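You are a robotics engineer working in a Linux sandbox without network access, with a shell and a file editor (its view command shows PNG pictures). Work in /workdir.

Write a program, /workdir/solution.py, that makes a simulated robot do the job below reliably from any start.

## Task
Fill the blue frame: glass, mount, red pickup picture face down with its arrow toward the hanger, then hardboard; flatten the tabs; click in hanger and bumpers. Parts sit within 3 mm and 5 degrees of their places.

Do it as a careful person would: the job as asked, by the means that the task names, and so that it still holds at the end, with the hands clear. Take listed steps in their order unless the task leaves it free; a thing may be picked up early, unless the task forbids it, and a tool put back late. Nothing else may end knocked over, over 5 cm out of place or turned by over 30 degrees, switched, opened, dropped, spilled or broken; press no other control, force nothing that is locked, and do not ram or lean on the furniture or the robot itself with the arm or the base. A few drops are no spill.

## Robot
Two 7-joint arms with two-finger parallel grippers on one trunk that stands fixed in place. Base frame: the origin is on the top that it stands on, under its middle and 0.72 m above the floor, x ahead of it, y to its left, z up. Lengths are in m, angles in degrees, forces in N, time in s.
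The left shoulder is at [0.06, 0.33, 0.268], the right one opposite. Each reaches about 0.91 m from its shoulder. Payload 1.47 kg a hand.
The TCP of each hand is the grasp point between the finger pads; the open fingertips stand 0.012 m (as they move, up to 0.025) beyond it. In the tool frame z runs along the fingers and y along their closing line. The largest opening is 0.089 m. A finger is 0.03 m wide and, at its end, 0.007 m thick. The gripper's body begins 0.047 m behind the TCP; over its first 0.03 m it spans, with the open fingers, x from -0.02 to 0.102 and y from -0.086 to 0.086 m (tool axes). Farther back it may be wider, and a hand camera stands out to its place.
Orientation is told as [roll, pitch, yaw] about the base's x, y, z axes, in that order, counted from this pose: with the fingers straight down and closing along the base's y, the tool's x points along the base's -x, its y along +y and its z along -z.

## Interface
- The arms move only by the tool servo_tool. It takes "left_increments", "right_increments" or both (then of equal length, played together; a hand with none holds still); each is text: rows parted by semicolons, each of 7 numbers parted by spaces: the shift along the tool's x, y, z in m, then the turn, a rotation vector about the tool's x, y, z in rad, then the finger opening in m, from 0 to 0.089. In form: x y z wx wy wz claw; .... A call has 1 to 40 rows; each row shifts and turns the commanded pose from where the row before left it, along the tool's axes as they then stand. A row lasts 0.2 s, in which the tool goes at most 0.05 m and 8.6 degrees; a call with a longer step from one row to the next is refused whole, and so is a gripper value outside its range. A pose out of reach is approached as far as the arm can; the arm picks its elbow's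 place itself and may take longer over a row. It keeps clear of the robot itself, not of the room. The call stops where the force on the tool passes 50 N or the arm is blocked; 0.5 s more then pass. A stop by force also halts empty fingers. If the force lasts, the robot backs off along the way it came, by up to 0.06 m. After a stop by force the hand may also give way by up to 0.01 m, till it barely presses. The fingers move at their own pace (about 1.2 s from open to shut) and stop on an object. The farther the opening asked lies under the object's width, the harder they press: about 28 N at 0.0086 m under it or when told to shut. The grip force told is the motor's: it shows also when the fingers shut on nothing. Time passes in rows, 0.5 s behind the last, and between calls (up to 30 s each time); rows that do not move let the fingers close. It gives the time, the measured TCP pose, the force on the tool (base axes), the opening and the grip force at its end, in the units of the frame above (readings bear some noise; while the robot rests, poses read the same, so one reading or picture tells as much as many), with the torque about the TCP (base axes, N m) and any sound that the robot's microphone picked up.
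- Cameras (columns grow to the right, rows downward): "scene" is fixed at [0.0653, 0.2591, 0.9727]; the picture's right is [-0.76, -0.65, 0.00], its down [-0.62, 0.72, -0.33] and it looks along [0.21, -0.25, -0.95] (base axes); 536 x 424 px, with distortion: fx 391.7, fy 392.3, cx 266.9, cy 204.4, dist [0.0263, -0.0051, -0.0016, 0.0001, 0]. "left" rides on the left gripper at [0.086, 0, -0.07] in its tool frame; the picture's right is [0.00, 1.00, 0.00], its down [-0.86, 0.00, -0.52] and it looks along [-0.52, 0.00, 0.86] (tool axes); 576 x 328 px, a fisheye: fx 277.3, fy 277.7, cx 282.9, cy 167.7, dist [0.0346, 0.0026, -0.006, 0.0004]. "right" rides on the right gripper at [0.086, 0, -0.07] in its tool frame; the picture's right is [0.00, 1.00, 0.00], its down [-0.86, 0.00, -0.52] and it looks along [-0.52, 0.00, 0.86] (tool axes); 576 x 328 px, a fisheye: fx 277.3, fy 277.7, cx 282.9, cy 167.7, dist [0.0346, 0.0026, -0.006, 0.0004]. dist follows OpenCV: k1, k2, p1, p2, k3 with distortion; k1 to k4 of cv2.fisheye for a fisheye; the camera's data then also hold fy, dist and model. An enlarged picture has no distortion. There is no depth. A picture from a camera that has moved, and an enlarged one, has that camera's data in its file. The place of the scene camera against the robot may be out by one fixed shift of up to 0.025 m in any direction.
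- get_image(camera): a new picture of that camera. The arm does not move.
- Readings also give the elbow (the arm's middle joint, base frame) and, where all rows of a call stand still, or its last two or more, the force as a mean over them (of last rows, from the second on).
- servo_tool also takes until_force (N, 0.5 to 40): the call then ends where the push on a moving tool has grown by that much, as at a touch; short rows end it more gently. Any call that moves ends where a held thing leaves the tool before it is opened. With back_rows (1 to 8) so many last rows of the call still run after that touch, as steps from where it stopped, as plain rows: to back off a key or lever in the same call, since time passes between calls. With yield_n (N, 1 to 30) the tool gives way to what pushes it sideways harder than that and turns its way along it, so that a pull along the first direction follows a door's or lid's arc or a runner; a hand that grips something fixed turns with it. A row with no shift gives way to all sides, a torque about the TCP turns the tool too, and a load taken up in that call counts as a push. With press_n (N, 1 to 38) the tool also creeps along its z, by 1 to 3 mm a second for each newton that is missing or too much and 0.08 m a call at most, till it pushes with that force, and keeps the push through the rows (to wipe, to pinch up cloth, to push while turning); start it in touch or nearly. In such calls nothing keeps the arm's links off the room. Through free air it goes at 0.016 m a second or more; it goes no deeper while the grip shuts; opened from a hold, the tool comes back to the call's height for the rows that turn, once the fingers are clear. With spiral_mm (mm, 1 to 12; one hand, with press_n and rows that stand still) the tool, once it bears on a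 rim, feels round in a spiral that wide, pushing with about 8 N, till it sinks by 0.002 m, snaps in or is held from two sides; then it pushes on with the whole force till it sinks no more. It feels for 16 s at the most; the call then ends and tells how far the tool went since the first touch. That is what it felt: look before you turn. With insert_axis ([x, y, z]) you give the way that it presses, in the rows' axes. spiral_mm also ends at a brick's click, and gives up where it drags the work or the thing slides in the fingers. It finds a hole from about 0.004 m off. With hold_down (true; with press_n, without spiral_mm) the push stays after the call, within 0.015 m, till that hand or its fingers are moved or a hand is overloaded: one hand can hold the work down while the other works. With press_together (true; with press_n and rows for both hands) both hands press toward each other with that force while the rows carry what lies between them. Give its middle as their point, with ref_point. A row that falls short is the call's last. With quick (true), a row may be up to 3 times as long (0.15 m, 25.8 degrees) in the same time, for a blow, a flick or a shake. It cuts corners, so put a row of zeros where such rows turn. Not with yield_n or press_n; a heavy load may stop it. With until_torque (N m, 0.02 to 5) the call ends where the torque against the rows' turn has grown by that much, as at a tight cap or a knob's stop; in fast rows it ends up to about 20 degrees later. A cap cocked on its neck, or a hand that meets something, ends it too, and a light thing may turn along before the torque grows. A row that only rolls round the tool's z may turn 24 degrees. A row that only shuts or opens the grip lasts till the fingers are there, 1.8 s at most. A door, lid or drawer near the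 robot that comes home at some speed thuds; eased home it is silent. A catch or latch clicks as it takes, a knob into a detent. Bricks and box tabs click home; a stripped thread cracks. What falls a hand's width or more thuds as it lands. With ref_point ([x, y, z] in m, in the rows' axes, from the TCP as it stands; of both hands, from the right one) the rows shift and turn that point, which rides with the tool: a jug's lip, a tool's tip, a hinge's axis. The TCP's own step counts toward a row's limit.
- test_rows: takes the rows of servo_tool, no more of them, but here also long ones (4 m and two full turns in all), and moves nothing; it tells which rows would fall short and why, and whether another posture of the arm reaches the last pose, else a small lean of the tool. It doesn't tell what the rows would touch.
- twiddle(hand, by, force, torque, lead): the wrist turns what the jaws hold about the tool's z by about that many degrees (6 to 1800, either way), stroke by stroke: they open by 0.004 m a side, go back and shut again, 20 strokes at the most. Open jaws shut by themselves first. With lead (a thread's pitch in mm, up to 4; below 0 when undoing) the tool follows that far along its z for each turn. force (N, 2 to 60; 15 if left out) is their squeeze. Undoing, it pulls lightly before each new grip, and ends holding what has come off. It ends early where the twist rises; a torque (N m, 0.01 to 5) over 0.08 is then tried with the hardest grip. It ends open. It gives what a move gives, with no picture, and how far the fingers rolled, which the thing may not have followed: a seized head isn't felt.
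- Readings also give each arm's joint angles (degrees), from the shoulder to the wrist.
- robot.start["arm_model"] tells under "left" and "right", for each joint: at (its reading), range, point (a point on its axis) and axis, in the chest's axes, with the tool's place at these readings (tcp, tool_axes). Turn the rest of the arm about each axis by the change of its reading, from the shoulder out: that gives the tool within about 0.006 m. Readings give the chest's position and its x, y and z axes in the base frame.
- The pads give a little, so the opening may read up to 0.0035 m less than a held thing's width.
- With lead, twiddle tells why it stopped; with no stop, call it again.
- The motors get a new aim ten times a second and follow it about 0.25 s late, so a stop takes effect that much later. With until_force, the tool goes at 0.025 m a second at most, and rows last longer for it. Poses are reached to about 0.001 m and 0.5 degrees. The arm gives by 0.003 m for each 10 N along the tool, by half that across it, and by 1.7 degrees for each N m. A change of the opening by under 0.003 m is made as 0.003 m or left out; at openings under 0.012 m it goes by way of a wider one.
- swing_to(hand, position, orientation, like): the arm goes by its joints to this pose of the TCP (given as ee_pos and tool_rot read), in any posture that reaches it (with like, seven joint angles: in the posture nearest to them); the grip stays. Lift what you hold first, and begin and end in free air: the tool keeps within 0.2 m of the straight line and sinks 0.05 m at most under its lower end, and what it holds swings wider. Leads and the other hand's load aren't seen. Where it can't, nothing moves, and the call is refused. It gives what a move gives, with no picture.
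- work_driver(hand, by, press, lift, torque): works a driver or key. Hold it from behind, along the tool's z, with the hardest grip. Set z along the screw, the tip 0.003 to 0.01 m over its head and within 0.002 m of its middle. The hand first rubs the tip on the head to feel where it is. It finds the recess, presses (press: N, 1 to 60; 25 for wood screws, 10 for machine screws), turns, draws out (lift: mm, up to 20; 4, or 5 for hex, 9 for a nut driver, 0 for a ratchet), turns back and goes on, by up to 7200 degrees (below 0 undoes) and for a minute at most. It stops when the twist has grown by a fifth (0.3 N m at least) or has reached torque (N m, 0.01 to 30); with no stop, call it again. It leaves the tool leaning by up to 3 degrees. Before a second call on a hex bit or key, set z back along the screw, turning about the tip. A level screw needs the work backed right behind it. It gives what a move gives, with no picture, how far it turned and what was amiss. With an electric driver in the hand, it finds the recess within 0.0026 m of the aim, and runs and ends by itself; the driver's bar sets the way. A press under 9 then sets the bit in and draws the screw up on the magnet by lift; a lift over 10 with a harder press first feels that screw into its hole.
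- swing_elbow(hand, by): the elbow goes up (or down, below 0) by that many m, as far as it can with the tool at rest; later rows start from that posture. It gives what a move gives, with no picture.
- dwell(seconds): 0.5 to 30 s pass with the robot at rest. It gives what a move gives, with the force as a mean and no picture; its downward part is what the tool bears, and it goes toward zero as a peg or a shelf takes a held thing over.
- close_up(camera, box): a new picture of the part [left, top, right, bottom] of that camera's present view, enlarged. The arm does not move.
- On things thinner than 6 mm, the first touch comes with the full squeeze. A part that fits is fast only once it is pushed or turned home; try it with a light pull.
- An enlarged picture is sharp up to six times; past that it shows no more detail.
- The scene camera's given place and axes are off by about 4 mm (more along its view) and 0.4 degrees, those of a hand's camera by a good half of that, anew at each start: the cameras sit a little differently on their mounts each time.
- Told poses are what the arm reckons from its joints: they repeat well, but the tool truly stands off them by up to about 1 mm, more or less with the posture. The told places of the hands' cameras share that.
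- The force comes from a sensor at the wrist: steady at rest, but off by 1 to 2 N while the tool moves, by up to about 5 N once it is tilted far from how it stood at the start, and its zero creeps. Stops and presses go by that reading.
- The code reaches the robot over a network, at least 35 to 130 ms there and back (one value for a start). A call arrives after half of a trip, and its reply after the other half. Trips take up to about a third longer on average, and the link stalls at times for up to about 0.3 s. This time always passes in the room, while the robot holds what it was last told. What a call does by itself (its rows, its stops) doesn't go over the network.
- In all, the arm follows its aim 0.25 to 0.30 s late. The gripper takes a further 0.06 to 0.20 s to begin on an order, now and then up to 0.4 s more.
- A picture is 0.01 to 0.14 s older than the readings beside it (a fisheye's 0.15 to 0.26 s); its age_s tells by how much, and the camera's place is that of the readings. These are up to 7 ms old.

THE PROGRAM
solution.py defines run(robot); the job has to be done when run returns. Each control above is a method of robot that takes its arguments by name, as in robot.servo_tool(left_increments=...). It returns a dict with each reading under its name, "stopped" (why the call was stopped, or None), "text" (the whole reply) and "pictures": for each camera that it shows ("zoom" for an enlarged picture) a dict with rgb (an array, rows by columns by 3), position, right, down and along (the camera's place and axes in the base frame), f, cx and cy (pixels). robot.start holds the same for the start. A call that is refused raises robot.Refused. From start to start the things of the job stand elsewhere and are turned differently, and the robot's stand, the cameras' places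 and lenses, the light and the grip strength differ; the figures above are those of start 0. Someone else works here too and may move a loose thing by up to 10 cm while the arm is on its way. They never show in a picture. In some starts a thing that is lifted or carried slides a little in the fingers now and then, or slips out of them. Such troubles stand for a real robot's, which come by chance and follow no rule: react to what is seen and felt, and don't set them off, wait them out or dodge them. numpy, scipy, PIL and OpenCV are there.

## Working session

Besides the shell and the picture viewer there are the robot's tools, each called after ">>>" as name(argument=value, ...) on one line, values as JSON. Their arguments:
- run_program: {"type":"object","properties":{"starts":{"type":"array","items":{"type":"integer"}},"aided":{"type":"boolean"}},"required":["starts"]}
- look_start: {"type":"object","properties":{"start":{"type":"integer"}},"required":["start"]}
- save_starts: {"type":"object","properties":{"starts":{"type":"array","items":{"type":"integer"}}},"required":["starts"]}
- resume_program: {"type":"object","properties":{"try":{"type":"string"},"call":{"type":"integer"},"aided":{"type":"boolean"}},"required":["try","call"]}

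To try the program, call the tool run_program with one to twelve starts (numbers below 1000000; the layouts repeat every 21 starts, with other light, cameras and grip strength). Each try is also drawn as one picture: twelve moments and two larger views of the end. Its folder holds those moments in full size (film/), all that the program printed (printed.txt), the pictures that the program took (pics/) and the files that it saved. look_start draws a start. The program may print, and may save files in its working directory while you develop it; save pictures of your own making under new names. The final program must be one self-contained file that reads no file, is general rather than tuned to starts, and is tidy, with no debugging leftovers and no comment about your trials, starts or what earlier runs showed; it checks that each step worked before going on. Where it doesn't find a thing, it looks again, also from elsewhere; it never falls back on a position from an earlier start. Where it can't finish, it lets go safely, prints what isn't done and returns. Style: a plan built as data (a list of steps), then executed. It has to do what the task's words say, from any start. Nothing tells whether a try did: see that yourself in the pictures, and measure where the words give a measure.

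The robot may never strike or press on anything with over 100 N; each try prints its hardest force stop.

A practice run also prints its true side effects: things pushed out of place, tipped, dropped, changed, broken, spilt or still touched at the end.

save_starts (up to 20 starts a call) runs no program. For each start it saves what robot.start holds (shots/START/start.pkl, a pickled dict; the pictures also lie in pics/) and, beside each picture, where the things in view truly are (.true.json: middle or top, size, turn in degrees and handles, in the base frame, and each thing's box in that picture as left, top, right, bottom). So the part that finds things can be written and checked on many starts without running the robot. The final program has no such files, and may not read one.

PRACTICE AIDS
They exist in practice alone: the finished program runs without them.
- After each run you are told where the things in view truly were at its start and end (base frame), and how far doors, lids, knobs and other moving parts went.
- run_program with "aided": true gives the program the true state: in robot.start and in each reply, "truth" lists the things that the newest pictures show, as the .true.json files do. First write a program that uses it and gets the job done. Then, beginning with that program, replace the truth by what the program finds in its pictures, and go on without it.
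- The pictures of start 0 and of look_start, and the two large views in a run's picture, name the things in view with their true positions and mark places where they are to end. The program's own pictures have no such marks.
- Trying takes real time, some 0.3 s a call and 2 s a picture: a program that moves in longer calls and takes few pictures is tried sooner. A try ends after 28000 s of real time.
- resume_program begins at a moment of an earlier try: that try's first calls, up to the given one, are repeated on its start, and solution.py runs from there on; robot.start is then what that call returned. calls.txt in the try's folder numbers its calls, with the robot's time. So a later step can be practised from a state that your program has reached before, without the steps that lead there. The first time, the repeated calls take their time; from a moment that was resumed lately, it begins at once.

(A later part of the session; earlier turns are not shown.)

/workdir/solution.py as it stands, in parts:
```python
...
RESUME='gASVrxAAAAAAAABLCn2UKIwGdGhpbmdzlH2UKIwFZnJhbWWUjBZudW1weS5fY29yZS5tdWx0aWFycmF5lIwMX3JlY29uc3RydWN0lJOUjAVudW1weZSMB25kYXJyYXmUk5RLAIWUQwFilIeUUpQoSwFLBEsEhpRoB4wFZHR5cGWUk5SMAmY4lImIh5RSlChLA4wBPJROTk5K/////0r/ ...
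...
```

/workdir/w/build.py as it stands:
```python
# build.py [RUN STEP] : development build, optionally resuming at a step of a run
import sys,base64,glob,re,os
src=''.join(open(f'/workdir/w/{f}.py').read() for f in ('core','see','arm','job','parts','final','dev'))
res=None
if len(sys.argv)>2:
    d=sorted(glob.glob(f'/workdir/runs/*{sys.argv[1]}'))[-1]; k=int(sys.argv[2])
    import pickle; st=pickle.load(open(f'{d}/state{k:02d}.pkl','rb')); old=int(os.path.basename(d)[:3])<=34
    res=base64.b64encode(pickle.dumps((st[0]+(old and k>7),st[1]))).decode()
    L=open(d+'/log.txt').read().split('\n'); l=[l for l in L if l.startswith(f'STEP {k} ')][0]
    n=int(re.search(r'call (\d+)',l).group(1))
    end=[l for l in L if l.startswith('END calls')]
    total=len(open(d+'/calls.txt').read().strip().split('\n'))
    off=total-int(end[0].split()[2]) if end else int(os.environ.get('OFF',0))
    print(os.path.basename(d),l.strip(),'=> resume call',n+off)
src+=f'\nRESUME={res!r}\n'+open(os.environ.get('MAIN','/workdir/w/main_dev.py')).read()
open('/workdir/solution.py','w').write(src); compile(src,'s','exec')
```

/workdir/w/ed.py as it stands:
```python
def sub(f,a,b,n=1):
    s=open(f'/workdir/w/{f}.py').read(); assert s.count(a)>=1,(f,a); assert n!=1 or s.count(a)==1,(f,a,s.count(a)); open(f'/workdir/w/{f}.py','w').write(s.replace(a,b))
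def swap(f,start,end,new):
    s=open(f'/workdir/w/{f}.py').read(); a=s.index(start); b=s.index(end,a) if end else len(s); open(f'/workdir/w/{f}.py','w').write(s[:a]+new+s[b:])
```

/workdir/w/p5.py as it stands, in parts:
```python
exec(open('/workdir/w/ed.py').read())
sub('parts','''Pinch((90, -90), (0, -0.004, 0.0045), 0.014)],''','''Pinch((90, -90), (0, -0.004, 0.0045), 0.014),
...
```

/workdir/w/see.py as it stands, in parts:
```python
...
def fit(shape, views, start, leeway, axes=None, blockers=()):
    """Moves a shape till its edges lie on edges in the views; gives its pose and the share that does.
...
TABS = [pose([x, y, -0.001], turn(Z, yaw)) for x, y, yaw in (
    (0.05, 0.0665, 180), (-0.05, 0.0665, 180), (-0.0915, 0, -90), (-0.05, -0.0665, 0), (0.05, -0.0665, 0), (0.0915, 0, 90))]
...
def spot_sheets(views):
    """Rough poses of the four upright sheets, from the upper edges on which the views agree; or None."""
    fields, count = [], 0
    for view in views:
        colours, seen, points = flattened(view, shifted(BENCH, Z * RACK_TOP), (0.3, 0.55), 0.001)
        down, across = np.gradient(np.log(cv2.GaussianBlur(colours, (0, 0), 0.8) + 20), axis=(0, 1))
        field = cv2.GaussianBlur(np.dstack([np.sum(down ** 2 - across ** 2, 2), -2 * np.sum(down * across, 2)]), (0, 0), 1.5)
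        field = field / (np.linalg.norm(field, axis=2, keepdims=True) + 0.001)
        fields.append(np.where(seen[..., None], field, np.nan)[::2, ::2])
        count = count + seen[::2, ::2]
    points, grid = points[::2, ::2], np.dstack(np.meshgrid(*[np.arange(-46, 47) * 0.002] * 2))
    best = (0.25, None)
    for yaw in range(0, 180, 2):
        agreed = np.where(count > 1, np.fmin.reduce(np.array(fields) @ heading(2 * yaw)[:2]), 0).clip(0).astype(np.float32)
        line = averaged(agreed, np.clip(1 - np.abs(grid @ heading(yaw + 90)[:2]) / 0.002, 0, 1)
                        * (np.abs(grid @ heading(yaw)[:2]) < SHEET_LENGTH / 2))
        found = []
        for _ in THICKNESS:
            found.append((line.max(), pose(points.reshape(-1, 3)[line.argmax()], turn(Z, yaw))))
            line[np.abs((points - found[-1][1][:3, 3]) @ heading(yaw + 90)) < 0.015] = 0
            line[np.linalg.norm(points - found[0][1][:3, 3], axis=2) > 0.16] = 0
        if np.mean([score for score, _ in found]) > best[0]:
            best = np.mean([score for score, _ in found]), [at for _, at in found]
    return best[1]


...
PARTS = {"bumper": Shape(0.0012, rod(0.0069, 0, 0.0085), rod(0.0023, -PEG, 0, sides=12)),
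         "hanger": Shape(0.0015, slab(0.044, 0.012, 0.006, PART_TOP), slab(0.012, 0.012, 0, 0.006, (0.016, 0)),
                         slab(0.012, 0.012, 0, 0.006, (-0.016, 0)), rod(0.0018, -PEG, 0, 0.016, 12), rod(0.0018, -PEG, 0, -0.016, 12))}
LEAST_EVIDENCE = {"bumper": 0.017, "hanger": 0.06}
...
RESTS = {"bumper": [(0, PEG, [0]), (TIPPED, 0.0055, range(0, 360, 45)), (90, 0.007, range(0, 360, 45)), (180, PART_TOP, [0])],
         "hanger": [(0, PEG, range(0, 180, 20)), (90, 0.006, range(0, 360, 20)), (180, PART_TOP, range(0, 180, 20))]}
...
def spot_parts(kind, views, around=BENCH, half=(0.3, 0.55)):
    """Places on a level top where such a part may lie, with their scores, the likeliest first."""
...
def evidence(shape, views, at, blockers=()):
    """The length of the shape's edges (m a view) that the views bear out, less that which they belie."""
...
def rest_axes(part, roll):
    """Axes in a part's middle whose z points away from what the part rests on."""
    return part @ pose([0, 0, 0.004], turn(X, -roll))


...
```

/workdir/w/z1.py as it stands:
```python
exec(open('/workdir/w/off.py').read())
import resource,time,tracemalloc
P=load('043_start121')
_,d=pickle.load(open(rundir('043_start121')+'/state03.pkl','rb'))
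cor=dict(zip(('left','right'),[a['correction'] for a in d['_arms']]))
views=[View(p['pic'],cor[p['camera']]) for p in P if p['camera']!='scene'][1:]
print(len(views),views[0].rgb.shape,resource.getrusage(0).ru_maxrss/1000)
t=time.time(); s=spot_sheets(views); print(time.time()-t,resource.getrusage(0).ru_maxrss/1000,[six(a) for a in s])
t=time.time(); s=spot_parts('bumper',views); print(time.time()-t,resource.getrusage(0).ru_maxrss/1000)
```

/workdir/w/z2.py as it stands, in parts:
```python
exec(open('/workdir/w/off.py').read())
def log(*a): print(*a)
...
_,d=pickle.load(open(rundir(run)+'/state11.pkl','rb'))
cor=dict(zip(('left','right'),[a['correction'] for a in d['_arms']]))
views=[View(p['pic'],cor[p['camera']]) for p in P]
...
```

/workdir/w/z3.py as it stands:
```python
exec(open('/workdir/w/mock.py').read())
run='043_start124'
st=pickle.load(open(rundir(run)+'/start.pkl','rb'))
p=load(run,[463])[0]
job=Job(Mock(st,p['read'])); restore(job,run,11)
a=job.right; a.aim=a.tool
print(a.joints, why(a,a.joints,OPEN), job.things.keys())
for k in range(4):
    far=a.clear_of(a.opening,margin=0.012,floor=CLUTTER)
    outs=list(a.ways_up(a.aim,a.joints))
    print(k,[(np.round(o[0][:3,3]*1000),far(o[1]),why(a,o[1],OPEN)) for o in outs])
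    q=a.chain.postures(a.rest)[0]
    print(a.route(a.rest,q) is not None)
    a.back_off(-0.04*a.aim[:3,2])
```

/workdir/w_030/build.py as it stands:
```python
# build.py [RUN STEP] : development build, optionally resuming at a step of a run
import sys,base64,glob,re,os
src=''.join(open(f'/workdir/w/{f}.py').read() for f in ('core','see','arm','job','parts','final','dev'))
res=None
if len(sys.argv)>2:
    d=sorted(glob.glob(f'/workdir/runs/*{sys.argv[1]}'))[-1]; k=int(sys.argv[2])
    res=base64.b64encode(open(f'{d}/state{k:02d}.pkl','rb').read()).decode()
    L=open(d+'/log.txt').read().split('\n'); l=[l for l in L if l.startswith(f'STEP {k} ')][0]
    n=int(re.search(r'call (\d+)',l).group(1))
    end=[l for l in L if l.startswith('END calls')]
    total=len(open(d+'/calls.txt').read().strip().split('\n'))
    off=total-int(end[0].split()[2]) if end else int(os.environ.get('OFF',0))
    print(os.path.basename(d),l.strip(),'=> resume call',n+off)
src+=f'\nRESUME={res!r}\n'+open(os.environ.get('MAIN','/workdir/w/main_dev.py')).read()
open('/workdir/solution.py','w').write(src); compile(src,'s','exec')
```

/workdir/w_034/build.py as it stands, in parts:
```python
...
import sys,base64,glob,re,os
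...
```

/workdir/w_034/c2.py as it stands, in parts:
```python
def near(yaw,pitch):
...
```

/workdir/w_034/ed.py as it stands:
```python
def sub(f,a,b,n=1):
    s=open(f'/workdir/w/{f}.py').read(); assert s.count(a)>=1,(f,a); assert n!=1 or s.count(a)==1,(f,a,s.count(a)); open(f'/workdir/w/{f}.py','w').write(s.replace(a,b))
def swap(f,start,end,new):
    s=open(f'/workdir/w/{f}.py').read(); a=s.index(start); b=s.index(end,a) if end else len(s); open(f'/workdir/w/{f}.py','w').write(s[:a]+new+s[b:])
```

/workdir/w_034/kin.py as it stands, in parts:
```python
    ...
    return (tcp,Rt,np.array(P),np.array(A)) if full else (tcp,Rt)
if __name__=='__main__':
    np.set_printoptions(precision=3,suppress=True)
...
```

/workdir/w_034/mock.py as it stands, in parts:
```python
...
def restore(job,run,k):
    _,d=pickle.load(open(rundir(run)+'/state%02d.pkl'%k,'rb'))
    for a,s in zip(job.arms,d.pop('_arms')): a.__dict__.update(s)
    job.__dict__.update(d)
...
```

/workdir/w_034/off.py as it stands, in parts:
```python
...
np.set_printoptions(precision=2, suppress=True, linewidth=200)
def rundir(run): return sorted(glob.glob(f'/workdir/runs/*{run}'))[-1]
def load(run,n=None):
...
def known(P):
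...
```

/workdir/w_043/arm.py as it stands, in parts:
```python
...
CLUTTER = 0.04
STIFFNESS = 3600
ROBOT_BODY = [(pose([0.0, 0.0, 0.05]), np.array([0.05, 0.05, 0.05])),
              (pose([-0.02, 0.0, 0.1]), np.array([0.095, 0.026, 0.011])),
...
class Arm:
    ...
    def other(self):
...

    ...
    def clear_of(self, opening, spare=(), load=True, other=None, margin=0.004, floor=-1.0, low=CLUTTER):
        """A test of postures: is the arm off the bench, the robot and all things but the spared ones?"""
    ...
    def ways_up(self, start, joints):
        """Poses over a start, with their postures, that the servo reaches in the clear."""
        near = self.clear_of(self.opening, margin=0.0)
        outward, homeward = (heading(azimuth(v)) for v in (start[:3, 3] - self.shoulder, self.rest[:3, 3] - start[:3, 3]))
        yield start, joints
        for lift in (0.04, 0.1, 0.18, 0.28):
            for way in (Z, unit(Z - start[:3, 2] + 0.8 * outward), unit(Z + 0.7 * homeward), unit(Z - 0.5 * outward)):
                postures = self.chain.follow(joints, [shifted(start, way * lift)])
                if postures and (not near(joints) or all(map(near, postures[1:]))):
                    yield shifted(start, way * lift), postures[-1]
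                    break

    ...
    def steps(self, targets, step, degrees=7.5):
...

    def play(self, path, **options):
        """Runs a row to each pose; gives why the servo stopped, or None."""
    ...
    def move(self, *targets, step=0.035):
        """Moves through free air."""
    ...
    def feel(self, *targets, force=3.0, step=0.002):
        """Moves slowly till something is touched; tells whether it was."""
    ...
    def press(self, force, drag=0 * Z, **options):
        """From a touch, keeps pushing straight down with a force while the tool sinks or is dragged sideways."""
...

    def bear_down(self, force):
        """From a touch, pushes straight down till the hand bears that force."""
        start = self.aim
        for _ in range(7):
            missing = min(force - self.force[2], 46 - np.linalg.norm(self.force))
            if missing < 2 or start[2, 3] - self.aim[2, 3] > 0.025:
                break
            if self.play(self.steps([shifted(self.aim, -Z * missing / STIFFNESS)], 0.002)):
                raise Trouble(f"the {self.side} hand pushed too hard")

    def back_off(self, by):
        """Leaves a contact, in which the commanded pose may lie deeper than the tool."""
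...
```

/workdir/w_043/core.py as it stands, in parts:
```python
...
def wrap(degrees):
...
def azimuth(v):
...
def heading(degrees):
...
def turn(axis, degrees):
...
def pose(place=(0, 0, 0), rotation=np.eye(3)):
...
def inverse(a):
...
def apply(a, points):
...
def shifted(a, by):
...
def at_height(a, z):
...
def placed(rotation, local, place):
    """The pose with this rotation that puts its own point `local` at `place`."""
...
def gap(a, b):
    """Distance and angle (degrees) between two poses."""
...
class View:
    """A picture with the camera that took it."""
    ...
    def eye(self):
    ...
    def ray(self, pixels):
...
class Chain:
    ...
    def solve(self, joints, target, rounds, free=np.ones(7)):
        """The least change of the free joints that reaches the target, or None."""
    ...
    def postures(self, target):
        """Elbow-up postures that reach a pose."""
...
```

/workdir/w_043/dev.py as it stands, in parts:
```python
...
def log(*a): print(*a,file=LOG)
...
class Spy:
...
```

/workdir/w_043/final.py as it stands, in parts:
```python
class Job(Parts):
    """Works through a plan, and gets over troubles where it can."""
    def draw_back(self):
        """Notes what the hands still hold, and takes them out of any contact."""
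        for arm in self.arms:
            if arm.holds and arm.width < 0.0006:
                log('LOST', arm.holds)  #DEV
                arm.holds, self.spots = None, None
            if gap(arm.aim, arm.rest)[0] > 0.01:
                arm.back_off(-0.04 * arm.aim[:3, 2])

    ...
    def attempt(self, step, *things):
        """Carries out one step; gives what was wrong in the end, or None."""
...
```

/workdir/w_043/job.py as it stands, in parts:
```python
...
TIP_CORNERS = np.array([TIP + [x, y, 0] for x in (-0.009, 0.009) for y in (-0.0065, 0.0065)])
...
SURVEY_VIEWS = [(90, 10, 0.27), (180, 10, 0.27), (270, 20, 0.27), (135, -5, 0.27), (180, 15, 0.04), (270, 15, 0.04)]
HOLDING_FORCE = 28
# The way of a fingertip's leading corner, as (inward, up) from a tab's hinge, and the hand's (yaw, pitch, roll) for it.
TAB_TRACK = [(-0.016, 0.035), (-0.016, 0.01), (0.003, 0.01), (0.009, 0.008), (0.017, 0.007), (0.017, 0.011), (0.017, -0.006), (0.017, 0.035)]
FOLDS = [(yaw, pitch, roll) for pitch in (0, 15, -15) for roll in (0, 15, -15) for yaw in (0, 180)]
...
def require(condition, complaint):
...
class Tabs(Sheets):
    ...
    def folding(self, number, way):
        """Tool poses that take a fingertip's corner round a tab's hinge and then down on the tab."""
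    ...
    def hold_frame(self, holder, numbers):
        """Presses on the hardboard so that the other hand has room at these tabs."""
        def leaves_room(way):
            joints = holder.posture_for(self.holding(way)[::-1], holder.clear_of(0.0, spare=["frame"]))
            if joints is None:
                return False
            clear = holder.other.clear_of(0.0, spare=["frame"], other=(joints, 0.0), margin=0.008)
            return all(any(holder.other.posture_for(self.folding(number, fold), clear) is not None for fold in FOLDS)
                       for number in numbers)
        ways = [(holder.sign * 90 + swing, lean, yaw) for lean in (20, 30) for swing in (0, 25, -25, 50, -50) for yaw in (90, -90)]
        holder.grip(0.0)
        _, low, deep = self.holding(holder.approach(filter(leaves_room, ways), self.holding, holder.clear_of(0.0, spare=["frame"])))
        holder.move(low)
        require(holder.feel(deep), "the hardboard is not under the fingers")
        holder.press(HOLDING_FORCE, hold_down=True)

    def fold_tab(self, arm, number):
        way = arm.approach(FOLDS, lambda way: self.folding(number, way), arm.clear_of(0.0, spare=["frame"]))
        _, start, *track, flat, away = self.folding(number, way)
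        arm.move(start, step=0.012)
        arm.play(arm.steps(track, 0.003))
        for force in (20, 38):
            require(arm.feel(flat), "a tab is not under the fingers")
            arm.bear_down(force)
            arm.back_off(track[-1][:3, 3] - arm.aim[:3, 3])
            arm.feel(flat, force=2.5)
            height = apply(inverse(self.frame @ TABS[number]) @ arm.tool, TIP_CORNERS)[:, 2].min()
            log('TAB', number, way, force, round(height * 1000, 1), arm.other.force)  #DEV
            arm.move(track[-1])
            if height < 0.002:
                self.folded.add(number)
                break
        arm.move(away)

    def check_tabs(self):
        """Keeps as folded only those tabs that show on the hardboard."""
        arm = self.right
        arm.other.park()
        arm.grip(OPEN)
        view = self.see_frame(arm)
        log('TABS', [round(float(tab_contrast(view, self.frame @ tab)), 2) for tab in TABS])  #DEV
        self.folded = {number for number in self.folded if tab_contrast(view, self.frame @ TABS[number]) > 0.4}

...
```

>>> resume_program(try="043_start117", call=193, aided=true)

```text
start 117: the program ran to its end; ended at 383 s after 38 calls; force stops 0; side effects: none; picture: runs/044_start117/film.png
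truly, at the start (base frame, m): blue frame middle [0.296, 0.083, 0.011], turned 0.0 degrees; glass pane middle [0.332, 0.285, 0.069], turned 90.0 degrees; window mount middle [0.294, 0.285, 0.069], turned 90.0 degrees; red pickup picture middle [0.256, 0.285, 0.069], turned 90.0 degrees; small hardboard back middle [0.218, 0.285, 0.069], turned 90.0 degrees; wall bumper middle [0.13, 0.026, 0.008], turned -102.0 degrees; wall bumper middle [0.308, -0.325, 0.008], turned 93.0 degrees; wall bumper middle [0.14, -0.012, 0.008], turned 52.0 degrees; wall bumper middle [0.192, -0.217, 0.008], turned 1.0 degrees; brass hanger middle [0.371, -0.173, 0.006], turned 149.0 degrees; far right steel tab middle [0.345, 0.151, 0.026], turned to 100.0 degrees (shut 0.0, open 100.0); far left steel tab middle [0.245, 0.151, 0.026], turned to 100.0 degrees (shut 0.0, open 100.0); near right steel tab middle [0.346, 0.015, 0.026], turned to 100.0 degrees (shut 0.0, open 100.0); near left steel tab middle [0.246, 0.015, 0.026], turned to 100.0 degrees (shut 0.0, open 100.0); left steel tab middle [0.203, 0.083, 0.026], turned to 100.0 degrees (shut 0.0, open 100.0)
truly, at the end (base frame, m): blue frame middle [0.298, 0.083, 0.011], turned 0.0 degrees; small hardboard back middle [0.298, 0.084, 0.016], turned 0.0 degrees; wall bumper middle [0.13, 0.026, 0.008], turned -102.0 degrees; wall bumper middle [0.308, -0.325, 0.008], turned 93.0 degrees; wall bumper middle [0.14, -0.012, 0.008], turned 52.0 degrees; wall bumper middle [0.192, -0.217, 0.008], turned 1.0 degrees; brass hanger middle [0.371, -0.173, 0.006], turned 149.0 degrees; left steel tab middle [0.21, 0.083, 0.025], turned to 62.2 degrees (shut 0.0, open 100.0); far left steel tab middle [0.248, 0.151, 0.026], turned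 to 100.0 degrees (shut 0.0, open 100.0); near left steel tab middle [0.248, 0.016, 0.026], turned to 100.0 degrees (shut 0.0, open 100.0); far right steel tab middle [0.348, 0.151, 0.026], turned to 100.0 degrees (shut 0.0, open 100.0); near right steel tab middle [0.348, 0.016, 0.026], turned to 100.0 degrees (shut 0.0, open 100.0); right steel tab middle [0.391, 0.084, 0.026], turned to 100.0 degrees (shut 0.0, open 100.0); rag middle [0.005, -0.14, 0.002], its own corners [[0.096, -0.243, 0.001], [0.115, -0.214, 0.003], [-0.101, -0.205, 0.004], [-0.112, -0.21, 0.001]], 50% lying open
truly, parts that move: far right steel tab turns from 0 (shut) to 100 (open) degrees: 100 at the start, 100 to 100 on the way, 100 at the end; far left steel tab turns from 0 (shut) to 100 (open) degrees: 100 at the start, 100 to 100 on the way, 100 at the end; near right steel tab turns from 0 (shut) to 100 (open) degrees: 100 at the start, 100 to 100 on the way, 100 at the end; near left steel tab turns from 0 (shut) to 100 (open) degrees: 100 at the start, 100 to 100 on the way, 100 at the end; left steel tab turns from 0 (shut) to 100 (open) degrees: 100 at the start, 62.2 to 100 on the way, 62.2 at the end; right steel tab turns from 0 (shut) to 100 (open) degrees: 100 at the start, 100 to 100 on the way, 100 at the end
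```

```bash
cd /workdir && cat runs/044_start117/log.txt | cut -c1-190
```

```text
TABS [0.02, 0.03, 0.16, 0.0, 0.03, 0.01]
   TRUE blue frame [0.295, 0.084, 0.011] 0.0 0 [0.002, 0.02] 
held t 355.4 push [ 429.5 -379.4  329.8] [-0.7  0.2 -0.2] lag [ 0.5 -0.1  0.2] | hold [296.1 122.1  40.2] [-8.8  6.  26.3]
start (0, 15, 15) t 361.3 push [175.1  85.9  52.5] [-1.  -0.1  0. ] lag [ 0.29  0.31 -0.04] | hold [296.6 121.6  40.2] [-8.7  5.5 28.1]
track t 362.1 push [177.5  85.8  52.6] [-0.9  0.  -0.1] lag [ 0.6   0.43 -0.13] | hold [296.7 121.5  40.2] [-8.4  5.2 27.9]
track t 362.9 push [180.2  86.   52.5] [-0.8 -0.1  0. ] lag [ 0.61  0.25 -0.03] | hold [296.8 121.4  40.2] [-8.3  5.1 27.6]
track t 363.7 push [183.1  86.2  52.7] [-0.9 -0.1  0. ] lag [ 0.43  0.07 -0.22] | hold [296.8 121.4  40.2] [-8.2  4.9 27.4]
track t 364.5 push [185.9  86.5  52.8] [-0.9 -0.1  0. ] lag [ 0.34 -0.21 -0.32] | hold [296.9 121.3  40.2] [-8.   4.8 27.4]
track t 365.3 push [188.8  85.7  52.7] [-1.   0.   0.1] lag [ 0.16  0.6  -0.21] | hold [296.9 121.2  40.2] [-7.9  4.7 27.2]
track t 366.1 push [190.   86.3  52.5] [-3.5 -0.8  0.8] lag [ 1.67  0.02 -0.  ] | hold [297.  121.2  40.2] [-7.7  4.6 27. ]
track t 366.9 push [190.5  86.3  52.5] [-6.3 -0.4  1.4] lag [3.89 0.04 0.  ] | hold [297.1 121.2  40.2] [-7.5  4.3 26.8]
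track t 367.7 push [191.   86.6  52. ] [-8.4  0.   1.7] lag [ 5.39 -0.25 -0.16] | hold [297.3 121.1  40.2] [-7.1  4.2 26.4]
track t 368.5 push [191.8  86.6  51.8] [-11.   -1.4   3.4] lag [ 6.59 -0.23 -0.62] | hold [297.4 121.1  40.2] [-6.7  4.1 26.2]
track t 369.3 push [194.   86.7  51.6] [-11.2  -2.    4.5] lag [ 6.39 -0.32 -1.09] | hold [297.8 121.2  40.2] [-8.4  3.7 29.4]
track t 370.1 push [196.1  86.7  51.3] [-11.6  -2.4   4.8] lag [ 6.96 -0.3  -1.11] | hold [298.  121.1  40.2] [-8.1  3.6 29. ]
track t 370.9 push [198.6  86.7  50.8] [-12.7  -1.2   3.8] lag [ 7.12 -0.28 -0.94] | hold [298.2 121.1  40.2] [-7.5  3.5 28.6]
track t 371.7 push [200.1  86.7  50. ] [-13.8  -1.6   5.1] lag [ 8.29 -0.27 -0.47] | hold [298.5 120.9  39.9] [-7.   3.5 28.4]
track t 372.5 push [200.3  86.6  50. ] [-13.7  -0.1   1. ] lag [ 8.09 -0.17  1.53] | hold [298.8 120.9  39.9] [-6.5  3.5 28.1]
track t 373.3 push [201.7  86.   51.8] [-11.4  -0.1  -0.7] lag [6.68 0.43 1.73] | hold [299.  120.8  39.9] [-5.9  3.4 27.8]
off t 374.5 push [208.3  85.9  83.1] [-0.9  0.2 -0.1] lag [0.08 0.53 0.43] | hold [299.1 120.5  40.1] [-5.8  3.4 27.8]
TABS [0.01, 0.03, 0.18, 0.0, 0.02, 0.11]
   TRUE blue frame [0.298, 0.083, 0.011] 0.0 0 [0.002, 0.02] 
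   TRUE left steel tab [0.21, 0.083, 0.025] None None None 62.2
   TRUE far left steel tab [0.248, 0.151, 0.026] None None None 100.0
   TRUE near left steel tab [0.248, 0.016, 0.026] None None None 100.0
```

```bash
cd /workdir && python - <<'E'
exec(open('/workdir/w/ed.py').read())
sub('arm','STIFFNESS = 3600\n','STIFFNESS, SIDE_STIFFNESS = 3600, 2000\n')
sub('arm','''    def bear_down(self, force):''','''    def hold_down(self, force):
        """From a touch, presses down for good, and gives way sideways so as not to push the work along."""
        self.press(force, hold_down=True)
        for _ in range(3):
            if np.hypot(*self.force[:2]) > 3:
                self.press(force, self.force * [1, 1, 0] / SIDE_STIFFNESS, hold_down=True)

    def shove(self, target):
        """Pushes sideways till the tool, which gives under the load, has come to a pose."""
        self.play(self.steps([target], 0.003))
        for _ in range(2):
            lag = (target - self.tool)[:3, 3] * [1, 1, 0]
            if np.linalg.norm(lag) > 0.0025:
                self.play(self.steps([shifted(self.aim, lag)], 0.003))

    def bear_down(self, force):''')
sub('job','HOLDING_FORCE = 28','HOLDING_FORCE = 32')
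swap('job','TAB_TRACK = ','\nFOLDS','TAB_TRACK = [(-0.016, 0.035), (-0.016, 0.011), (0.007, 0.011), (0.017, 0.007), (0.017, 0.012), (0.017, -0.006), (0.017, 0.035)]')
sub('job','holder.press(HOLDING_FORCE, hold_down=True)','holder.hold_down(HOLDING_FORCE)')
swap('job','        _, start, *track, flat, away = self.folding','    def check_tabs','''        _, start, tilted, low, over, flat, away = self.folding(number, way)
        arm.move(start, step=0.012)
        arm.shove(tilted)
        arm.shove(low)
        arm.back_off(over[:3, 3] - arm.aim[:3, 3])
        for force in (30, 42):
            require(arm.feel(flat), "a tab is not under the fingers")
            arm.bear_down(force)
            arm.back_off(over[:3, 3] - arm.aim[:3, 3])
            arm.feel(flat, force=2.5)
            height = apply(inverse(self.frame @ TABS[number]) @ arm.tool, TIP_CORNERS)[:, 2].min()
            log('TAB', number, way, force, round(height * 1000, 1), arm.other.force)  #DEV
            arm.back_off(over[:3, 3] - arm.aim[:3, 3])
            if height < 0.001:
                self.folded.add(number)
                break
        arm.move(away)

''')
E
grep -h "^TAB " runs/04[23]_*/log.txt | sed 's/.*) \(20\|38\) //' | awk '{print $1}' | sort -n | uniq -c | awk '{printf "%s:%s ",$2,$1}'
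cat > w/x5.py <<'E'
def run(robot):
    import base64
    robot=Spy(robot); job=Job(robot)
    first,d=pickle.loads(base64.b64decode(RESUME))
    for a,s in zip(job.arms,d.pop('_arms')): a.__dict__.update(s)
    job.__dict__.update(d)
    print(job.attempt(Job.flatten_tabs))
E
MAIN=w/x5.py python w/build.py 043_start117 10
```

```text
-1.3:1 -1.2:2 -1.1:2 -1.0:1 -0.8:3 -0.7:4 -0.6:10 -0.5:12 -0.4:18 -0.3:12 -0.2:8 -0.1:16 -0.0:3 0.0:4 0.1:6 0.2:5 0.3:3 0.4:7 0.5:4 0.6:6 0.7:2 0.8:3 1.0:2 1.1:1 1.4:1 1.6:1 2.0:1 2.3:1 5.4:1 5.5:1 7.5:1 043_start117 STEP 10 flatten the tabs call 193 t 336.0 => resume call 193
```

>>> resume_program(try="043_start117", call=193, aided=true)

```text
start 117: the program ran to its end; ended at 521 s after 136 calls; force stops 0; side effects: none; picture: runs/045_start117/film.png
truly, at the start (base frame, m): blue frame middle [0.296, 0.083, 0.011], turned 0.0 degrees; glass pane middle [0.332, 0.285, 0.069], turned 90.0 degrees; window mount middle [0.294, 0.285, 0.069], turned 90.0 degrees; red pickup picture middle [0.256, 0.285, 0.069], turned 90.0 degrees; small hardboard back middle [0.218, 0.285, 0.069], turned 90.0 degrees; wall bumper middle [0.13, 0.026, 0.008], turned -102.0 degrees; wall bumper middle [0.308, -0.325, 0.008], turned 93.0 degrees; wall bumper middle [0.14, -0.012, 0.008], turned 52.0 degrees; wall bumper middle [0.192, -0.217, 0.008], turned 1.0 degrees; brass hanger middle [0.371, -0.173, 0.006], turned 149.0 degrees; far right steel tab middle [0.345, 0.151, 0.026], turned to 100.0 degrees (shut 0.0, open 100.0); far left steel tab middle [0.245, 0.151, 0.026], turned to 100.0 degrees (shut 0.0, open 100.0); near right steel tab middle [0.346, 0.015, 0.026], turned to 100.0 degrees (shut 0.0, open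 100.0); near left steel tab middle [0.246, 0.015, 0.026], turned to 100.0 degrees (shut 0.0, open 100.0); left steel tab middle [0.203, 0.083, 0.026], turned to 100.0 degrees (shut 0.0, open 100.0)
truly, at the end (base frame, m): blue frame middle [0.298, 0.085, 0.011], turned 0.0 degrees; red pickup picture middle [0.297, 0.086, 0.014], turned 0.0 degrees; small hardboard back middle [0.297, 0.085, 0.016], turned 0.0 degrees; wall bumper middle [0.13, 0.026, 0.008], turned -102.0 degrees; wall bumper middle [0.308, -0.325, 0.008], turned 93.0 degrees; wall bumper middle [0.14, -0.012, 0.008], turned 52.0 degrees; wall bumper middle [0.192, -0.217, 0.008], turned 1.0 degrees; brass hanger middle [0.371, -0.173, 0.006], turned 149.0 degrees; left steel tab middle [0.214, 0.085, 0.019], turned to -0.0 degrees (shut 0.0, open 100.0); far left steel tab middle [0.248, 0.144, 0.019], turned to -0.0 degrees (shut 0.0, open 100.0); near left steel tab middle [0.248, 0.026, 0.019], turned to -0.0 degrees (shut 0.0, open 100.0); far right steel tab middle [0.348, 0.144, 0.019], turned to -0.0 degrees (shut 0.0, open 100.0); near right steel tab middle [0.348, 0.026, 0.019], turned to -0.0 degrees (shut 0.0, open 100.0); right steel tab middle [0.382, 0.085, 0.019], turned to -0.0 degrees (shut 0.0, open 100.0); rag middle [0.005, -0.14, 0.002], its own corners [[0.096, -0.243, 0.001], [0.115, -0.214, 0.003], [-0.101, -0.205, 0.004], [-0.112, -0.21, 0.001]], 50% lying open
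truly, parts that move: far right steel tab turns from 0 (shut) to 100 (open) degrees: 100 at the start, -0 to 100 on the way, -0 at the end; far left steel tab turns from 0 (shut) to 100 (open) degrees: 100 at the start, -0 to 100 on the way, -0 at the end; near right steel tab turns from 0 (shut) to 100 (open) degrees: 100 at the start, -0 to 100 on the way, -0 at the end; near left steel tab turns from 0 (shut) to 100 (open) degrees: 100 at the start, -0 to 100 on the way, -0 at the end; left steel tab turns from 0 (shut) to 100 (open) degrees: 100 at the start, -0 to 100 on the way, -0 at the end; right steel tab turns from 0 (shut) to 100 (open) degrees: 100 at the start, -0 to 100 on the way, -0 at the end
None
```

```bash
cd /workdir && grep -n "press_n\|^TAB" runs/045_start117/log.txt | sed 's/ q \[.*//' | cut -c1-130; grep -B22 "^TAB 5" runs/045_start117/log.txt | sed 's/ q \[.*//' | cut -c1-110
```

```text
4:TABS [0.02, 0.04, 0.18, 0.0, 0.01, 0.0]
9:#11 355 se r [295.7  45.8  40. ] [20  0  0] F [ -9.3 -11.1  31.8] w 0.0
10:#12 357 se r [295.5  45.6  40. ] [21 -1  0] F [-1.4 -2.6 29.6] w 0.0
27:TAB 2 (0, 0, 15) 30 -1.3 [-1.6 -2.2 31.2]
44:TAB 4 (0, 0, 0) 30 -0.4 [-0.5 -1.6 30.4]
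59:TAB 3 (0, 0, 0) 30 -0.7 [-0.4 -1.4 30.5]
67:TABS [0.02, 0.04, 1.51, 1.68, 2.03, 0.0]
73:#76 443 se l [297.2 123.7  40.1] [ 20   0 180] F [-8.9  9.1 32.4] w 0.0
74:#77 445 se l [297.3 123.9  40.1] [ 21   0 180] F [-2.7  0.4 29.5] w 0.0
90:TAB 0 (0, 0, 0) 30 -0.2 [-1.3  2.  32.1]
106:TAB 1 (0, 0, 0) 30 -0.4 [-0.5  2.1 31.9]
125:TAB 5 (0, 15, 15) 30 0.5 [ 0.2  2.1 31.5]
133:TABS [2.11, 1.57, 1.52, 1.68, 2.04, 2.06]
#107 483 se r [347.1  31.3  42.9] [0 0 0] F [-10.   -8.3  29.5] w 0.0
#108 484 se r [346.1  28.   55.1] [0 0 0] F [-0.6  0.2 -0.2] w 0.0
#109 486 se r [346.7  28.7  43.3] [0 0 0] F [-0.7  0.1  0.5] w 0.0
TAB 1 (0, 0, 0) 30 -0.4 [-0.5  2.1 31.9]
#110 488 se r [346.6  28.8  55.5] [0 0 0] F [-0.5  0.3 -0.1] w 0.0
#111 488 se r [346.2  28.1  78.9] [0 0 0] F [-0.7  0.4 -0.1] w 0.0
#112 492 sw r [225.5  -3.6 225.3] [ 15  15 -90] F [-0.8  0.2  0.1] w 0.0
#114 494 se r [175.5  87.3  77.1] [ 15  15 -90] F [-1.   0.3  0.2] w 0.0
#116 494 se r [176.   87.7  53.3] [ 15  15 -90] F [-0.7  0.1  0.1] w 0.0
#117 497 se r [194.2  87.7  54. ] [ 15  15 -89] F [-9.5 -0.3  2.5] w 0.0
#118 498 se r [197.8  87.6  53.3] [ 15  15 -89] F [-10.6   0.4   1. ] w 0.0
#119 499 se r [202.4  87.8  51.2] [ 15  15 -89] F [-12.   -0.9   4.9] w 0.0
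#120 500 se r [213.9  86.7  50.8] [ 15  15 -90] F [-5.1 -1.1  4.2] w 0.0
#121 501 se r [211.3  87.1  50.6] [ 15  15 -90] F [-0.4 -0.8  2.9] w 0.0
#122 502 se r [209.8  87.4  54.6] [ 15  15 -90] F [-0.9  0.   0.1] w 0.0
#123 503 se r [208.9  87.1  50.1] [ 15  15 -90] F [-0.9  0.   0.8] w 0.0
#124 505 se r [209.8  87.5  47.2] [ 15  15 -90] F [-1.9 -4.9 13. ] w 0.0
#125 506 se r [210.2  87.5  44.7] [ 15  15 -90] F [-2.4 -6.2 18.7] w 0.0
#126 507 se r [210.2  87.6  44.6] [ 16  15 -90] F [-3.5 -9.5 27.6] w 0.0
#127 508 se r [210.1  87.7  44.6] [ 16  15 -90] F [ -3.7 -10.6  30.3] w 0.0
#128 509 se r [209.4  87.9  54.3] [ 15  15 -90] F [-1.   0.1  0. ] w 0.0
#129 511 se r [208.9  88.3  46.3] [ 15  15 -90] F [-0.8 -0.3  0.9] w 0.0
TAB 5 (0, 15, 15) 30 0.5 [ 0.2  2.1 31.5]
```

```bash
cd /workdir && python - <<'E'
exec(open('/workdir/w/ed.py').read())
sub('job','        for force in (30, 42):\n','        for force, allowed in ((30, 0.001), (42, 0.0022)):\n')
sub('job','            if height < 0.001:\n','            if height < allowed:\n')
# memory
sub('see','''        fields.append(np.where(seen[..., None], field, np.nan)[::2, ::2])
        count = count + seen[::2, ::2]
    points, grid = points[::2, ::2], np.dstack(np.meshgrid(*[np.arange(-46, 47) * 0.002] * 2))
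''','''        fields.append(np.where(seen[..., None], field, np.nan)[::2, ::2].astype(np.float32))
        count = count + seen[::2, ::2]
    fields, points, grid = np.array(fields), points[::2, ::2], np.dstack(np.meshgrid(*[np.arange(-46, 47) * 0.002] * 2))
''')
sub('see','np.fmin.reduce(np.array(fields) @ heading(2 * yaw)[:2]), 0).clip(0).astype(np.float32)','np.fmin.reduce(fields @ np.float32(heading(2 * yaw)[:2])), 0).clip(0)')
# escape
sub('arm','''                if postures and (not near(joints) or all(map(near, postures[1:]))):''','''                if postures and all(map(near, postures[1:] if near(joints) else postures[-1:])):''')
sub('final','''            if gap(arm.aim, arm.rest)[0] > 0.01:
                arm.back_off(-0.04 * arm.aim[:3, 2])''','''            if np.linalg.norm(arm.force) > 8 or not arm.clear_of(arm.opening, margin=0.008, floor=CLUTTER)(arm.joints):
                arm.back_off(-0.04 * arm.aim[:3, 2])''')
E
python w/z1.py; python w/z3.py | grep -v "^[0-9] \["
```

```text
23 (576, 576, 3) 129.836
7.073094367980957 322.776 [array([256., 284., 134.,   0.,   0.,  90.]), array([292., 286., 134.,   0.,   0.,  90.]), array([332., 284., 134.,   0.,   0.,  90.]), array([218., 282., 134.,   0.,   0.,  90.])]
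3.6064746379852295 442.632
[  83.5  -37.6   -0.6  170.    13.9   57.4 -135.5] {} dict_keys(['frame', 'slot for glass', 'slot for mount', 'slot for picture', 'slot for hardboard', 'loose bumper 0', 'loose bumper 1', 'loose bumper 2', 'loose bumper 3', 'loose hanger 0'])
False
True
True
True
```

```bash
cd /workdir && cat > w/z4.py <<'E'
# hanger examine views from recorded runs
exec(open('/workdir/w/off.py').read())
import re,time
LAST=[None]
def log(*a): LAST[0]=a
def cases(kind,pat='04[23]_*'):
    for d in sorted(glob.glob('/workdir/runs/'+pat)):
        L=open(d+'/log.txt').read().split('\n'); step=None
        for i,l in enumerate(L):
            if l.startswith('STEP'): step=int(l.split()[1])
            if l.startswith('FOUND '+kind):
                ns=[int(x.split()[0][1:]) for x in L[max(0,i-20):i] if ' pic ' in x][-3:]
                run=os.path.basename(d); P=load(run,ns)
                _,s=pickle.load(open(d+'/state%02d.pkl'%step,'rb'))
                cor=dict(zip(('left','right'),[a['correction'] for a in s['_arms']]))
                views=[View(p['pic'],cor[p['camera']]) for p in P]
                A=sum(np.eye(3)-np.outer(r,r) for r in [v.ray(np.array(v.rgb.shape[1::-1])/2) for v in views])
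                b=sum((np.eye(3)-np.outer(r,r))@v.eye for v,r in [(v,v.ray(np.array(v.rgb.shape[1::-1])/2)) for v in views])
                near=np.linalg.solve(A,b); near[2]=0.02 if near[2]>0.02 else 0
                T=[t for t in known(P) if kind in t['name'] and np.hypot(*(np.array(t['centre'])-near)[:2])<0.04]
                yield run,views,near,T,l
if __name__=='__main__':
    part=int(sys.argv[1]); exec(open(sys.argv[2]).read()) if len(sys.argv)>2 else 0
    for k,(run,views,near,T,l) in enumerate(cases('hanger')):
        if k%2!=part: continue
        t=time.time(); LEAST_EVIDENCE['hanger']=-1
        f=find_part('hanger',views,near)
        e=f and T and np.round((apply(f[1],[0,0,.0015])-T[0]['centre'])[:2]*1000)
        print(run,'was',l[l.find('{'):],'now',LAST[0][2],LAST[0][-1],'err',e,T and round(wrap(2*(azimuth(f[1][:3,0])-T[0]['yaw']))/2),round(time.time()-t),flush=True)
E
cat > w/v1.py <<'E'
def find_part(kind, views, near):
    """The roll and pose of the part that rests near a place, or None."""
    spots = spot_parts(kind, views, pose(near), (0.035, 0.035))
    if not spots:
        return None
    spot = min(spots, key=lambda spot: np.linalg.norm(spot[0][:2] - near[:2]) / spot[1] ** 2)[0]
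    shape, found = PARTS[kind], []

    def best(roll, starts, leeway):
        return max((fit(shape, views, start, leeway, rest_axes(start, roll))[0] for start in starts), key=lambda at: evidence(shape, views, at))
    for roll, height, yaws in RESTS[kind]:
        starts = [at_height(placed(turn(Z, yaw) @ turn(X, roll), [0, 0, 0.004], spot), near[2] + height + 0.002) for yaw in yaws]
        at = best(roll, starts, (0.01 if kind == "hanger" else 0.005, 0.005, 0.003, 0, 0, yaws[-1] / len(yaws) / 2))
        if kind == "hanger":
            at = best(roll, [at @ pose(X * slide) for slide in np.linspace(-0.024, 0.024, 7)], (0.004, 0.002, 0.002, 0, 0, 3))
        singly = [evidence(shape, [view], fit(shape, [view], at, (0.0006, 0.0006, 0, 0, 0, 0))[0]) for view in views]
        afloat = max(0, abs(at[2, 3] - near[2] - height) - 0.003)
        found.append((np.mean(singly) - afloat, roll, at))
    support, roll, at = max(found, key=lambda f: f[0])
    log('FOUND', kind, roll, at[:3, 3] * 1000, round(azimuth(at[:3, 0])), {r: round(1000 * max(f[0] for f in found if f[1] == r)) for r, _, _ in RESTS[kind]})  #DEV
    return (roll, at) if support > LEAST_EVIDENCE[kind] else None
E
export OMP_NUM_THREADS=1 OPENBLAS_NUM_THREADS=1; (python w/z4.py 0 w/v1.py > w/o1.txt 2>&1 & python w/z4.py 1 w/v1.py > w/o2.txt 2>&1; wait); sort w/o1.txt w/o2.txt
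```

```text
042_start100 was {0: 67, 90: 128, 180: 79} now 90 {0: 66, 90: 129, 180: 79} err [-1.  0.] 0 13
042_start101 was {0: 53, 90: 125, 180: 78} now 90 {0: 70, 90: 127, 180: 86} err [-0.  0.] 0 12
042_start102 was {0: 52, 90: 122, 180: 73} now 90 {0: 54, 90: 122, 180: 75} err [-0. -0.] 0 12
042_start84 was {0: 49, 90: 122, 180: 61} now 90 {0: 49, 90: 123, 180: 62} err [-0. -0.] 0 13
042_start85 was {0: 55, 90: 117, 180: 55} now 90 {0: 55, 90: 116, 180: 55} err [ 0. -1.] 0 12
042_start85 was {0: 81, 90: 123, 180: 87} now 90 {0: 79, 90: 124, 180: 73} err [ 0. -1.] 0 12
042_start86 was {0: 80, 90: 123, 180: 82} now 90 {0: 83, 90: 126, 180: 82} err [-1.  1.] 0 12
042_start88 was {0: 51, 90: 133, 180: 59} now 90 {0: 55, 90: 135, 180: 58} err [-0. -1.] 0 13
042_start89 was {0: 66, 90: 126, 180: 74} now 90 {0: 66, 90: 124, 180: 79} err [ 0. -1.] 0 13
042_start95 was {0: 106, 90: 55, 180: 57} now 0 {0: 108, 90: 53, 180: 72} err [-0.  1.] 0 13
042_start96 was {0: 61, 90: 128, 180: 72} now 90 {0: 61, 90: 128, 180: 71} err [1. 1.] 0 12
042_start97 was {0: 45, 90: 131, 180: 63} now 90 {0: 47, 90: 130, 180: 61} err [ 0. -1.] 0 12
042_start97 was {0: 87, 90: 135, 180: 96} now 90 {0: 88, 90: 136, 180: 96} err [1. 1.] -1 12
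042_start98 was {0: 78, 90: 122, 180: 68} now 90 {0: 78, 90: 129, 180: 75} err [1. 1.] 0 12
043_start105 was {0: 60, 90: 127, 180: 75} now 90 {0: 60, 90: 127, 180: 75} err [-0.  1.] 0 13
043_start108 was {0: 27, 90: 97, 180: 31} now 90 {0: 54, 90: 124, 180: 51} err [] [] 11
043_start108 was {0: 51, 90: 129, 180: 67} now 90 {0: 64, 90: 129, 180: 67} err [ 0. -0.] 0 12
043_start111 was {0: 57, 90: 127, 180: 73} now 90 {0: 61, 90: 127, 180: 78} err [0. 0.] 0 12
043_start112 was {0: 59, 90: 130, 180: 67} now 90 {0: 60, 90: 131, 180: 68} err [] [] 12
043_start113 was {0: 83, 90: 140, 180: 104} now 90 {0: 82, 90: 141, 180: 98} err [ 0. -1.] 0 12
043_start114 was {0: 66, 90: 136, 180: 82} now 90 {0: 76, 90: 136, 180: 83} err [0. 0.] 0 12
043_start115 was {0: 65, 90: 83, 180: 58} now 90 {0: 73, 90: 120, 180: 80} err [-1.  1.] 0 12
043_start115 was {0: 67, 90: 120, 180: 62} now 90 {0: 68, 90: 118, 180: 63} err [0. 0.] 0 12
043_start117 was {0: 59, 90: 122, 180: 59} now 90 {0: 59, 90: 121, 180: 64} err [1. 0.] 0 12
043_start122 was {0: 71, 90: 131, 180: 83} now 90 {0: 67, 90: 130, 180: 84} err [0. 1.] 0 11
043_start124 was {0: 16, 90: 18, 180: 18} now 180 {0: 17, 90: 20, 180: 21} err [] [] 11
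043_start124 was {0: 20, 90: 20, 180: 22} now 180 {0: 23, 90: 20, 180: 25} err [] [] 11
043_start124 was {0: 23, 90: 48, 180: 22} now 90 {0: 55, 90: 136, 180: 44} err [ 1. -0.] 0 12
043_start124 was {0: 26, 90: 28, 180: 34} now 90 {0: 12, 90: 19, 180: 1} err [] [] 11
043_start125 was {0: 58, 90: 130, 180: 68} now 90 {0: 57, 90: 131, 180: 68} err [-1.  0.] 0 11
```

```bash
cd /workdir && python - <<'E'
exec(open('/workdir/w/ed.py').read())
swap('see','def find_part(',None,'''def find_part(kind, views, near):
    """The roll and pose of the part that rests near a place, or None."""
    spots = spot_parts(kind, views, pose(near), (0.035, 0.035))
    if not spots:
        return None
    spot = min(spots, key=lambda spot: np.linalg.norm(spot[0][:2] - near[:2]) / spot[1] ** 2)[0]
    shape, found = PARTS[kind], []

    def best_fit(roll, starts, leeway):
        fits = [fit(shape, views, start, leeway, rest_axes(start, roll))[0] for start in starts]
        return max(fits, key=lambda at: evidence(shape, views, at))
    for roll, height, yaws in RESTS[kind]:
        starts = [at_height(placed(turn(Z, yaw) @ turn(X, roll), [0, 0, 0.004], spot), near[2] + height + 0.002) for yaw in yaws]
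        at = best_fit(roll, starts, (0.01 if kind == "hanger" else 0.005, 0.005, 0.003, 0, 0, yaws[-1] / len(yaws) / 2))
        if kind == "hanger":
            at = best_fit(roll, [at @ pose(X * slide) for slide in np.linspace(-0.024, 0.024, 7)], (0.004, 0.002, 0.002, 0, 0, 3))
        singly = [evidence(shape, [view], fit(shape, [view], at, (0.0006, 0.0006, 0, 0, 0, 0))[0]) for view in views]
        afloat = max(0, abs(at[2, 3] - near[2] - height) - 0.003)
        found.append((np.mean(singly) - afloat, roll, at))
    support, roll, at = max(found, key=lambda f: f[0])
    log('FOUND', kind, roll, at[:3, 3] * 1000, round(azimuth(at[:3, 0])), {r: round(1000 * max(f[0] for f in found if f[1] == r)) for r, _, _ in RESTS[kind]})  #DEV
    return (roll, at) if support > LEAST_EVIDENCE[kind] else None
''')
E
for r in 043_start105 043_start113 043_start125 042_start97 042_start101; do echo == $r; awk '/^FOUND/{f=$0} /^HOVER/{h=$0} /^DOWN/{d=$0} /^#/{pp=p;p=$0} /^WIDTH/{w=$0; q=p} /did not close/{print f; print h; print d; print q; print w} /^FOUND/&&n{print "NEXT",$0;n=0} /did not close/{n=1}' runs/$r/log.txt | sed 's/ q \[.*//' | cut -c1-130; done
```

```text
== 043_start105
FOUND bumper 180 [ 243.13 -320.87    9.32] 0 {0: 36, 52: 19, 90: 20, 180: 43}
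HOVER right bumper 40 [0.02 0.12 0.   0.   0.   0.  ]
DOWN [ 0.28 -0.65 -1.21  0.08 -0.    0.29]
#571 884 se r [ 242.  -318.5   36.6] [  0 -15 120] F [ 0.7 -1.9  2.8] w 9.6
WIDTH 9.6
NEXT FOUND bumper 180 [ 241.71 -318.95    9.5 ] 0 {0: 36, 52: 18, 90: 18, 180: 43}
FOUND bumper 180 [ 241.71 -318.95    9.5 ] 0 {0: 36, 52: 18, 90: 18, 180: 43}
HOVER right bumper 41 [-0.03  0.18  0.    0.    0.    0.  ]
DOWN [-0.05 -0.39 -0.84  0.    0.1   0.  ]
#618 967 se r [ 240.9 -316.8   36.6] [  0 -15 120] F [ 0.1 -1.5  5. ] w 9.6
WIDTH 9.6
NEXT FOUND bumper 180 [ 241.39 -320.56    9.65] 0 {0: 36, 52: 18, 90: 21, 180: 42}
== 043_start113
FOUND bumper 0 [ 279.93 -369.05    6.22] 0 {0: 35, 52: 15, 90: 15, 180: 29}
HOVER right bumper 34 [0.11 0.49 0.   0.   0.   0.  ]
DOWN [ 0.24 -0.53 -0.24  0.    0.   -0.1 ]
#385 641 se r [ 279.8 -369.1   33.1] [0 0 0] F [0.2 0.  0.3] w 0.0
WIDTH 0.0
NEXT FOUND bumper 90 [ 230.48 -331.68    8.51] 67 {0: 18, 52: 18, 90: 30, 180: 19}
== 043_start125
FOUND bumper 0 [ 181.1  -154.15    6.27] 0 {0: 35, 52: 14, 90: 11, 180: 27}
HOVER right bumper 33 [0.23 0.21 0.   0.   0.   0.  ]
DOWN [ 0.36  0.05 -0.09  0.2   0.    0.2 ]
#450 742 se r [ 187.4 -147.8   33. ] [ 0  0 45] F [-0.7  0.   0.5] w 0.0
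WIDTH 0.0
NEXT FOUND bumper 0 [ 278.35 -289.8     6.08] 0 {0: 35, 52: 12, 90: 13, 180: 27}
== 042_start97
FOUND bumper 0 [ 229.02 -321.96    5.63] 0 {0: 35, 52: 18, 90: 16, 180: 30}
HOVER right bumper 38 [ 0.07 -0.5   0.    0.    0.    0.  ]
DOWN [-0.33 -0.93  0.29 -0.03 -0.   -0.1 ]
#444 712 se r [ 226.5 -319.9   33.9] [  0 -15 150] F [ 1.4  0.  -0.8] w 0.0
WIDTH 0.0
NEXT FOUND bumper 180 [ 266.27 -334.83    9.35] 0 {0: 37, 52: 18, 90: 19, 180: 45}
== 042_start101
FOUND bumper 0 [ 267.77 -353.61    5.98] 0 {0: 36, 52: 16, 90: 15, 180: 30}
HOVER right bumper 39 [-0.1  -0.21  0.    0.    0.    0.  ]
DOWN [-0.43 -0.03 -0.05  0.05  0.2  -0.19]
#423 673 se r [ 267.7 -350.2   34.5] [  0 -15  90] F [ 0.3 -0.3 -0.2] w 0.0
WIDTH 0.0
NEXT FOUND bumper 0 [ 188.88 -156.08    5.97] 0 {0: 36, 52: 9, 90: 16, 180: 29}
```

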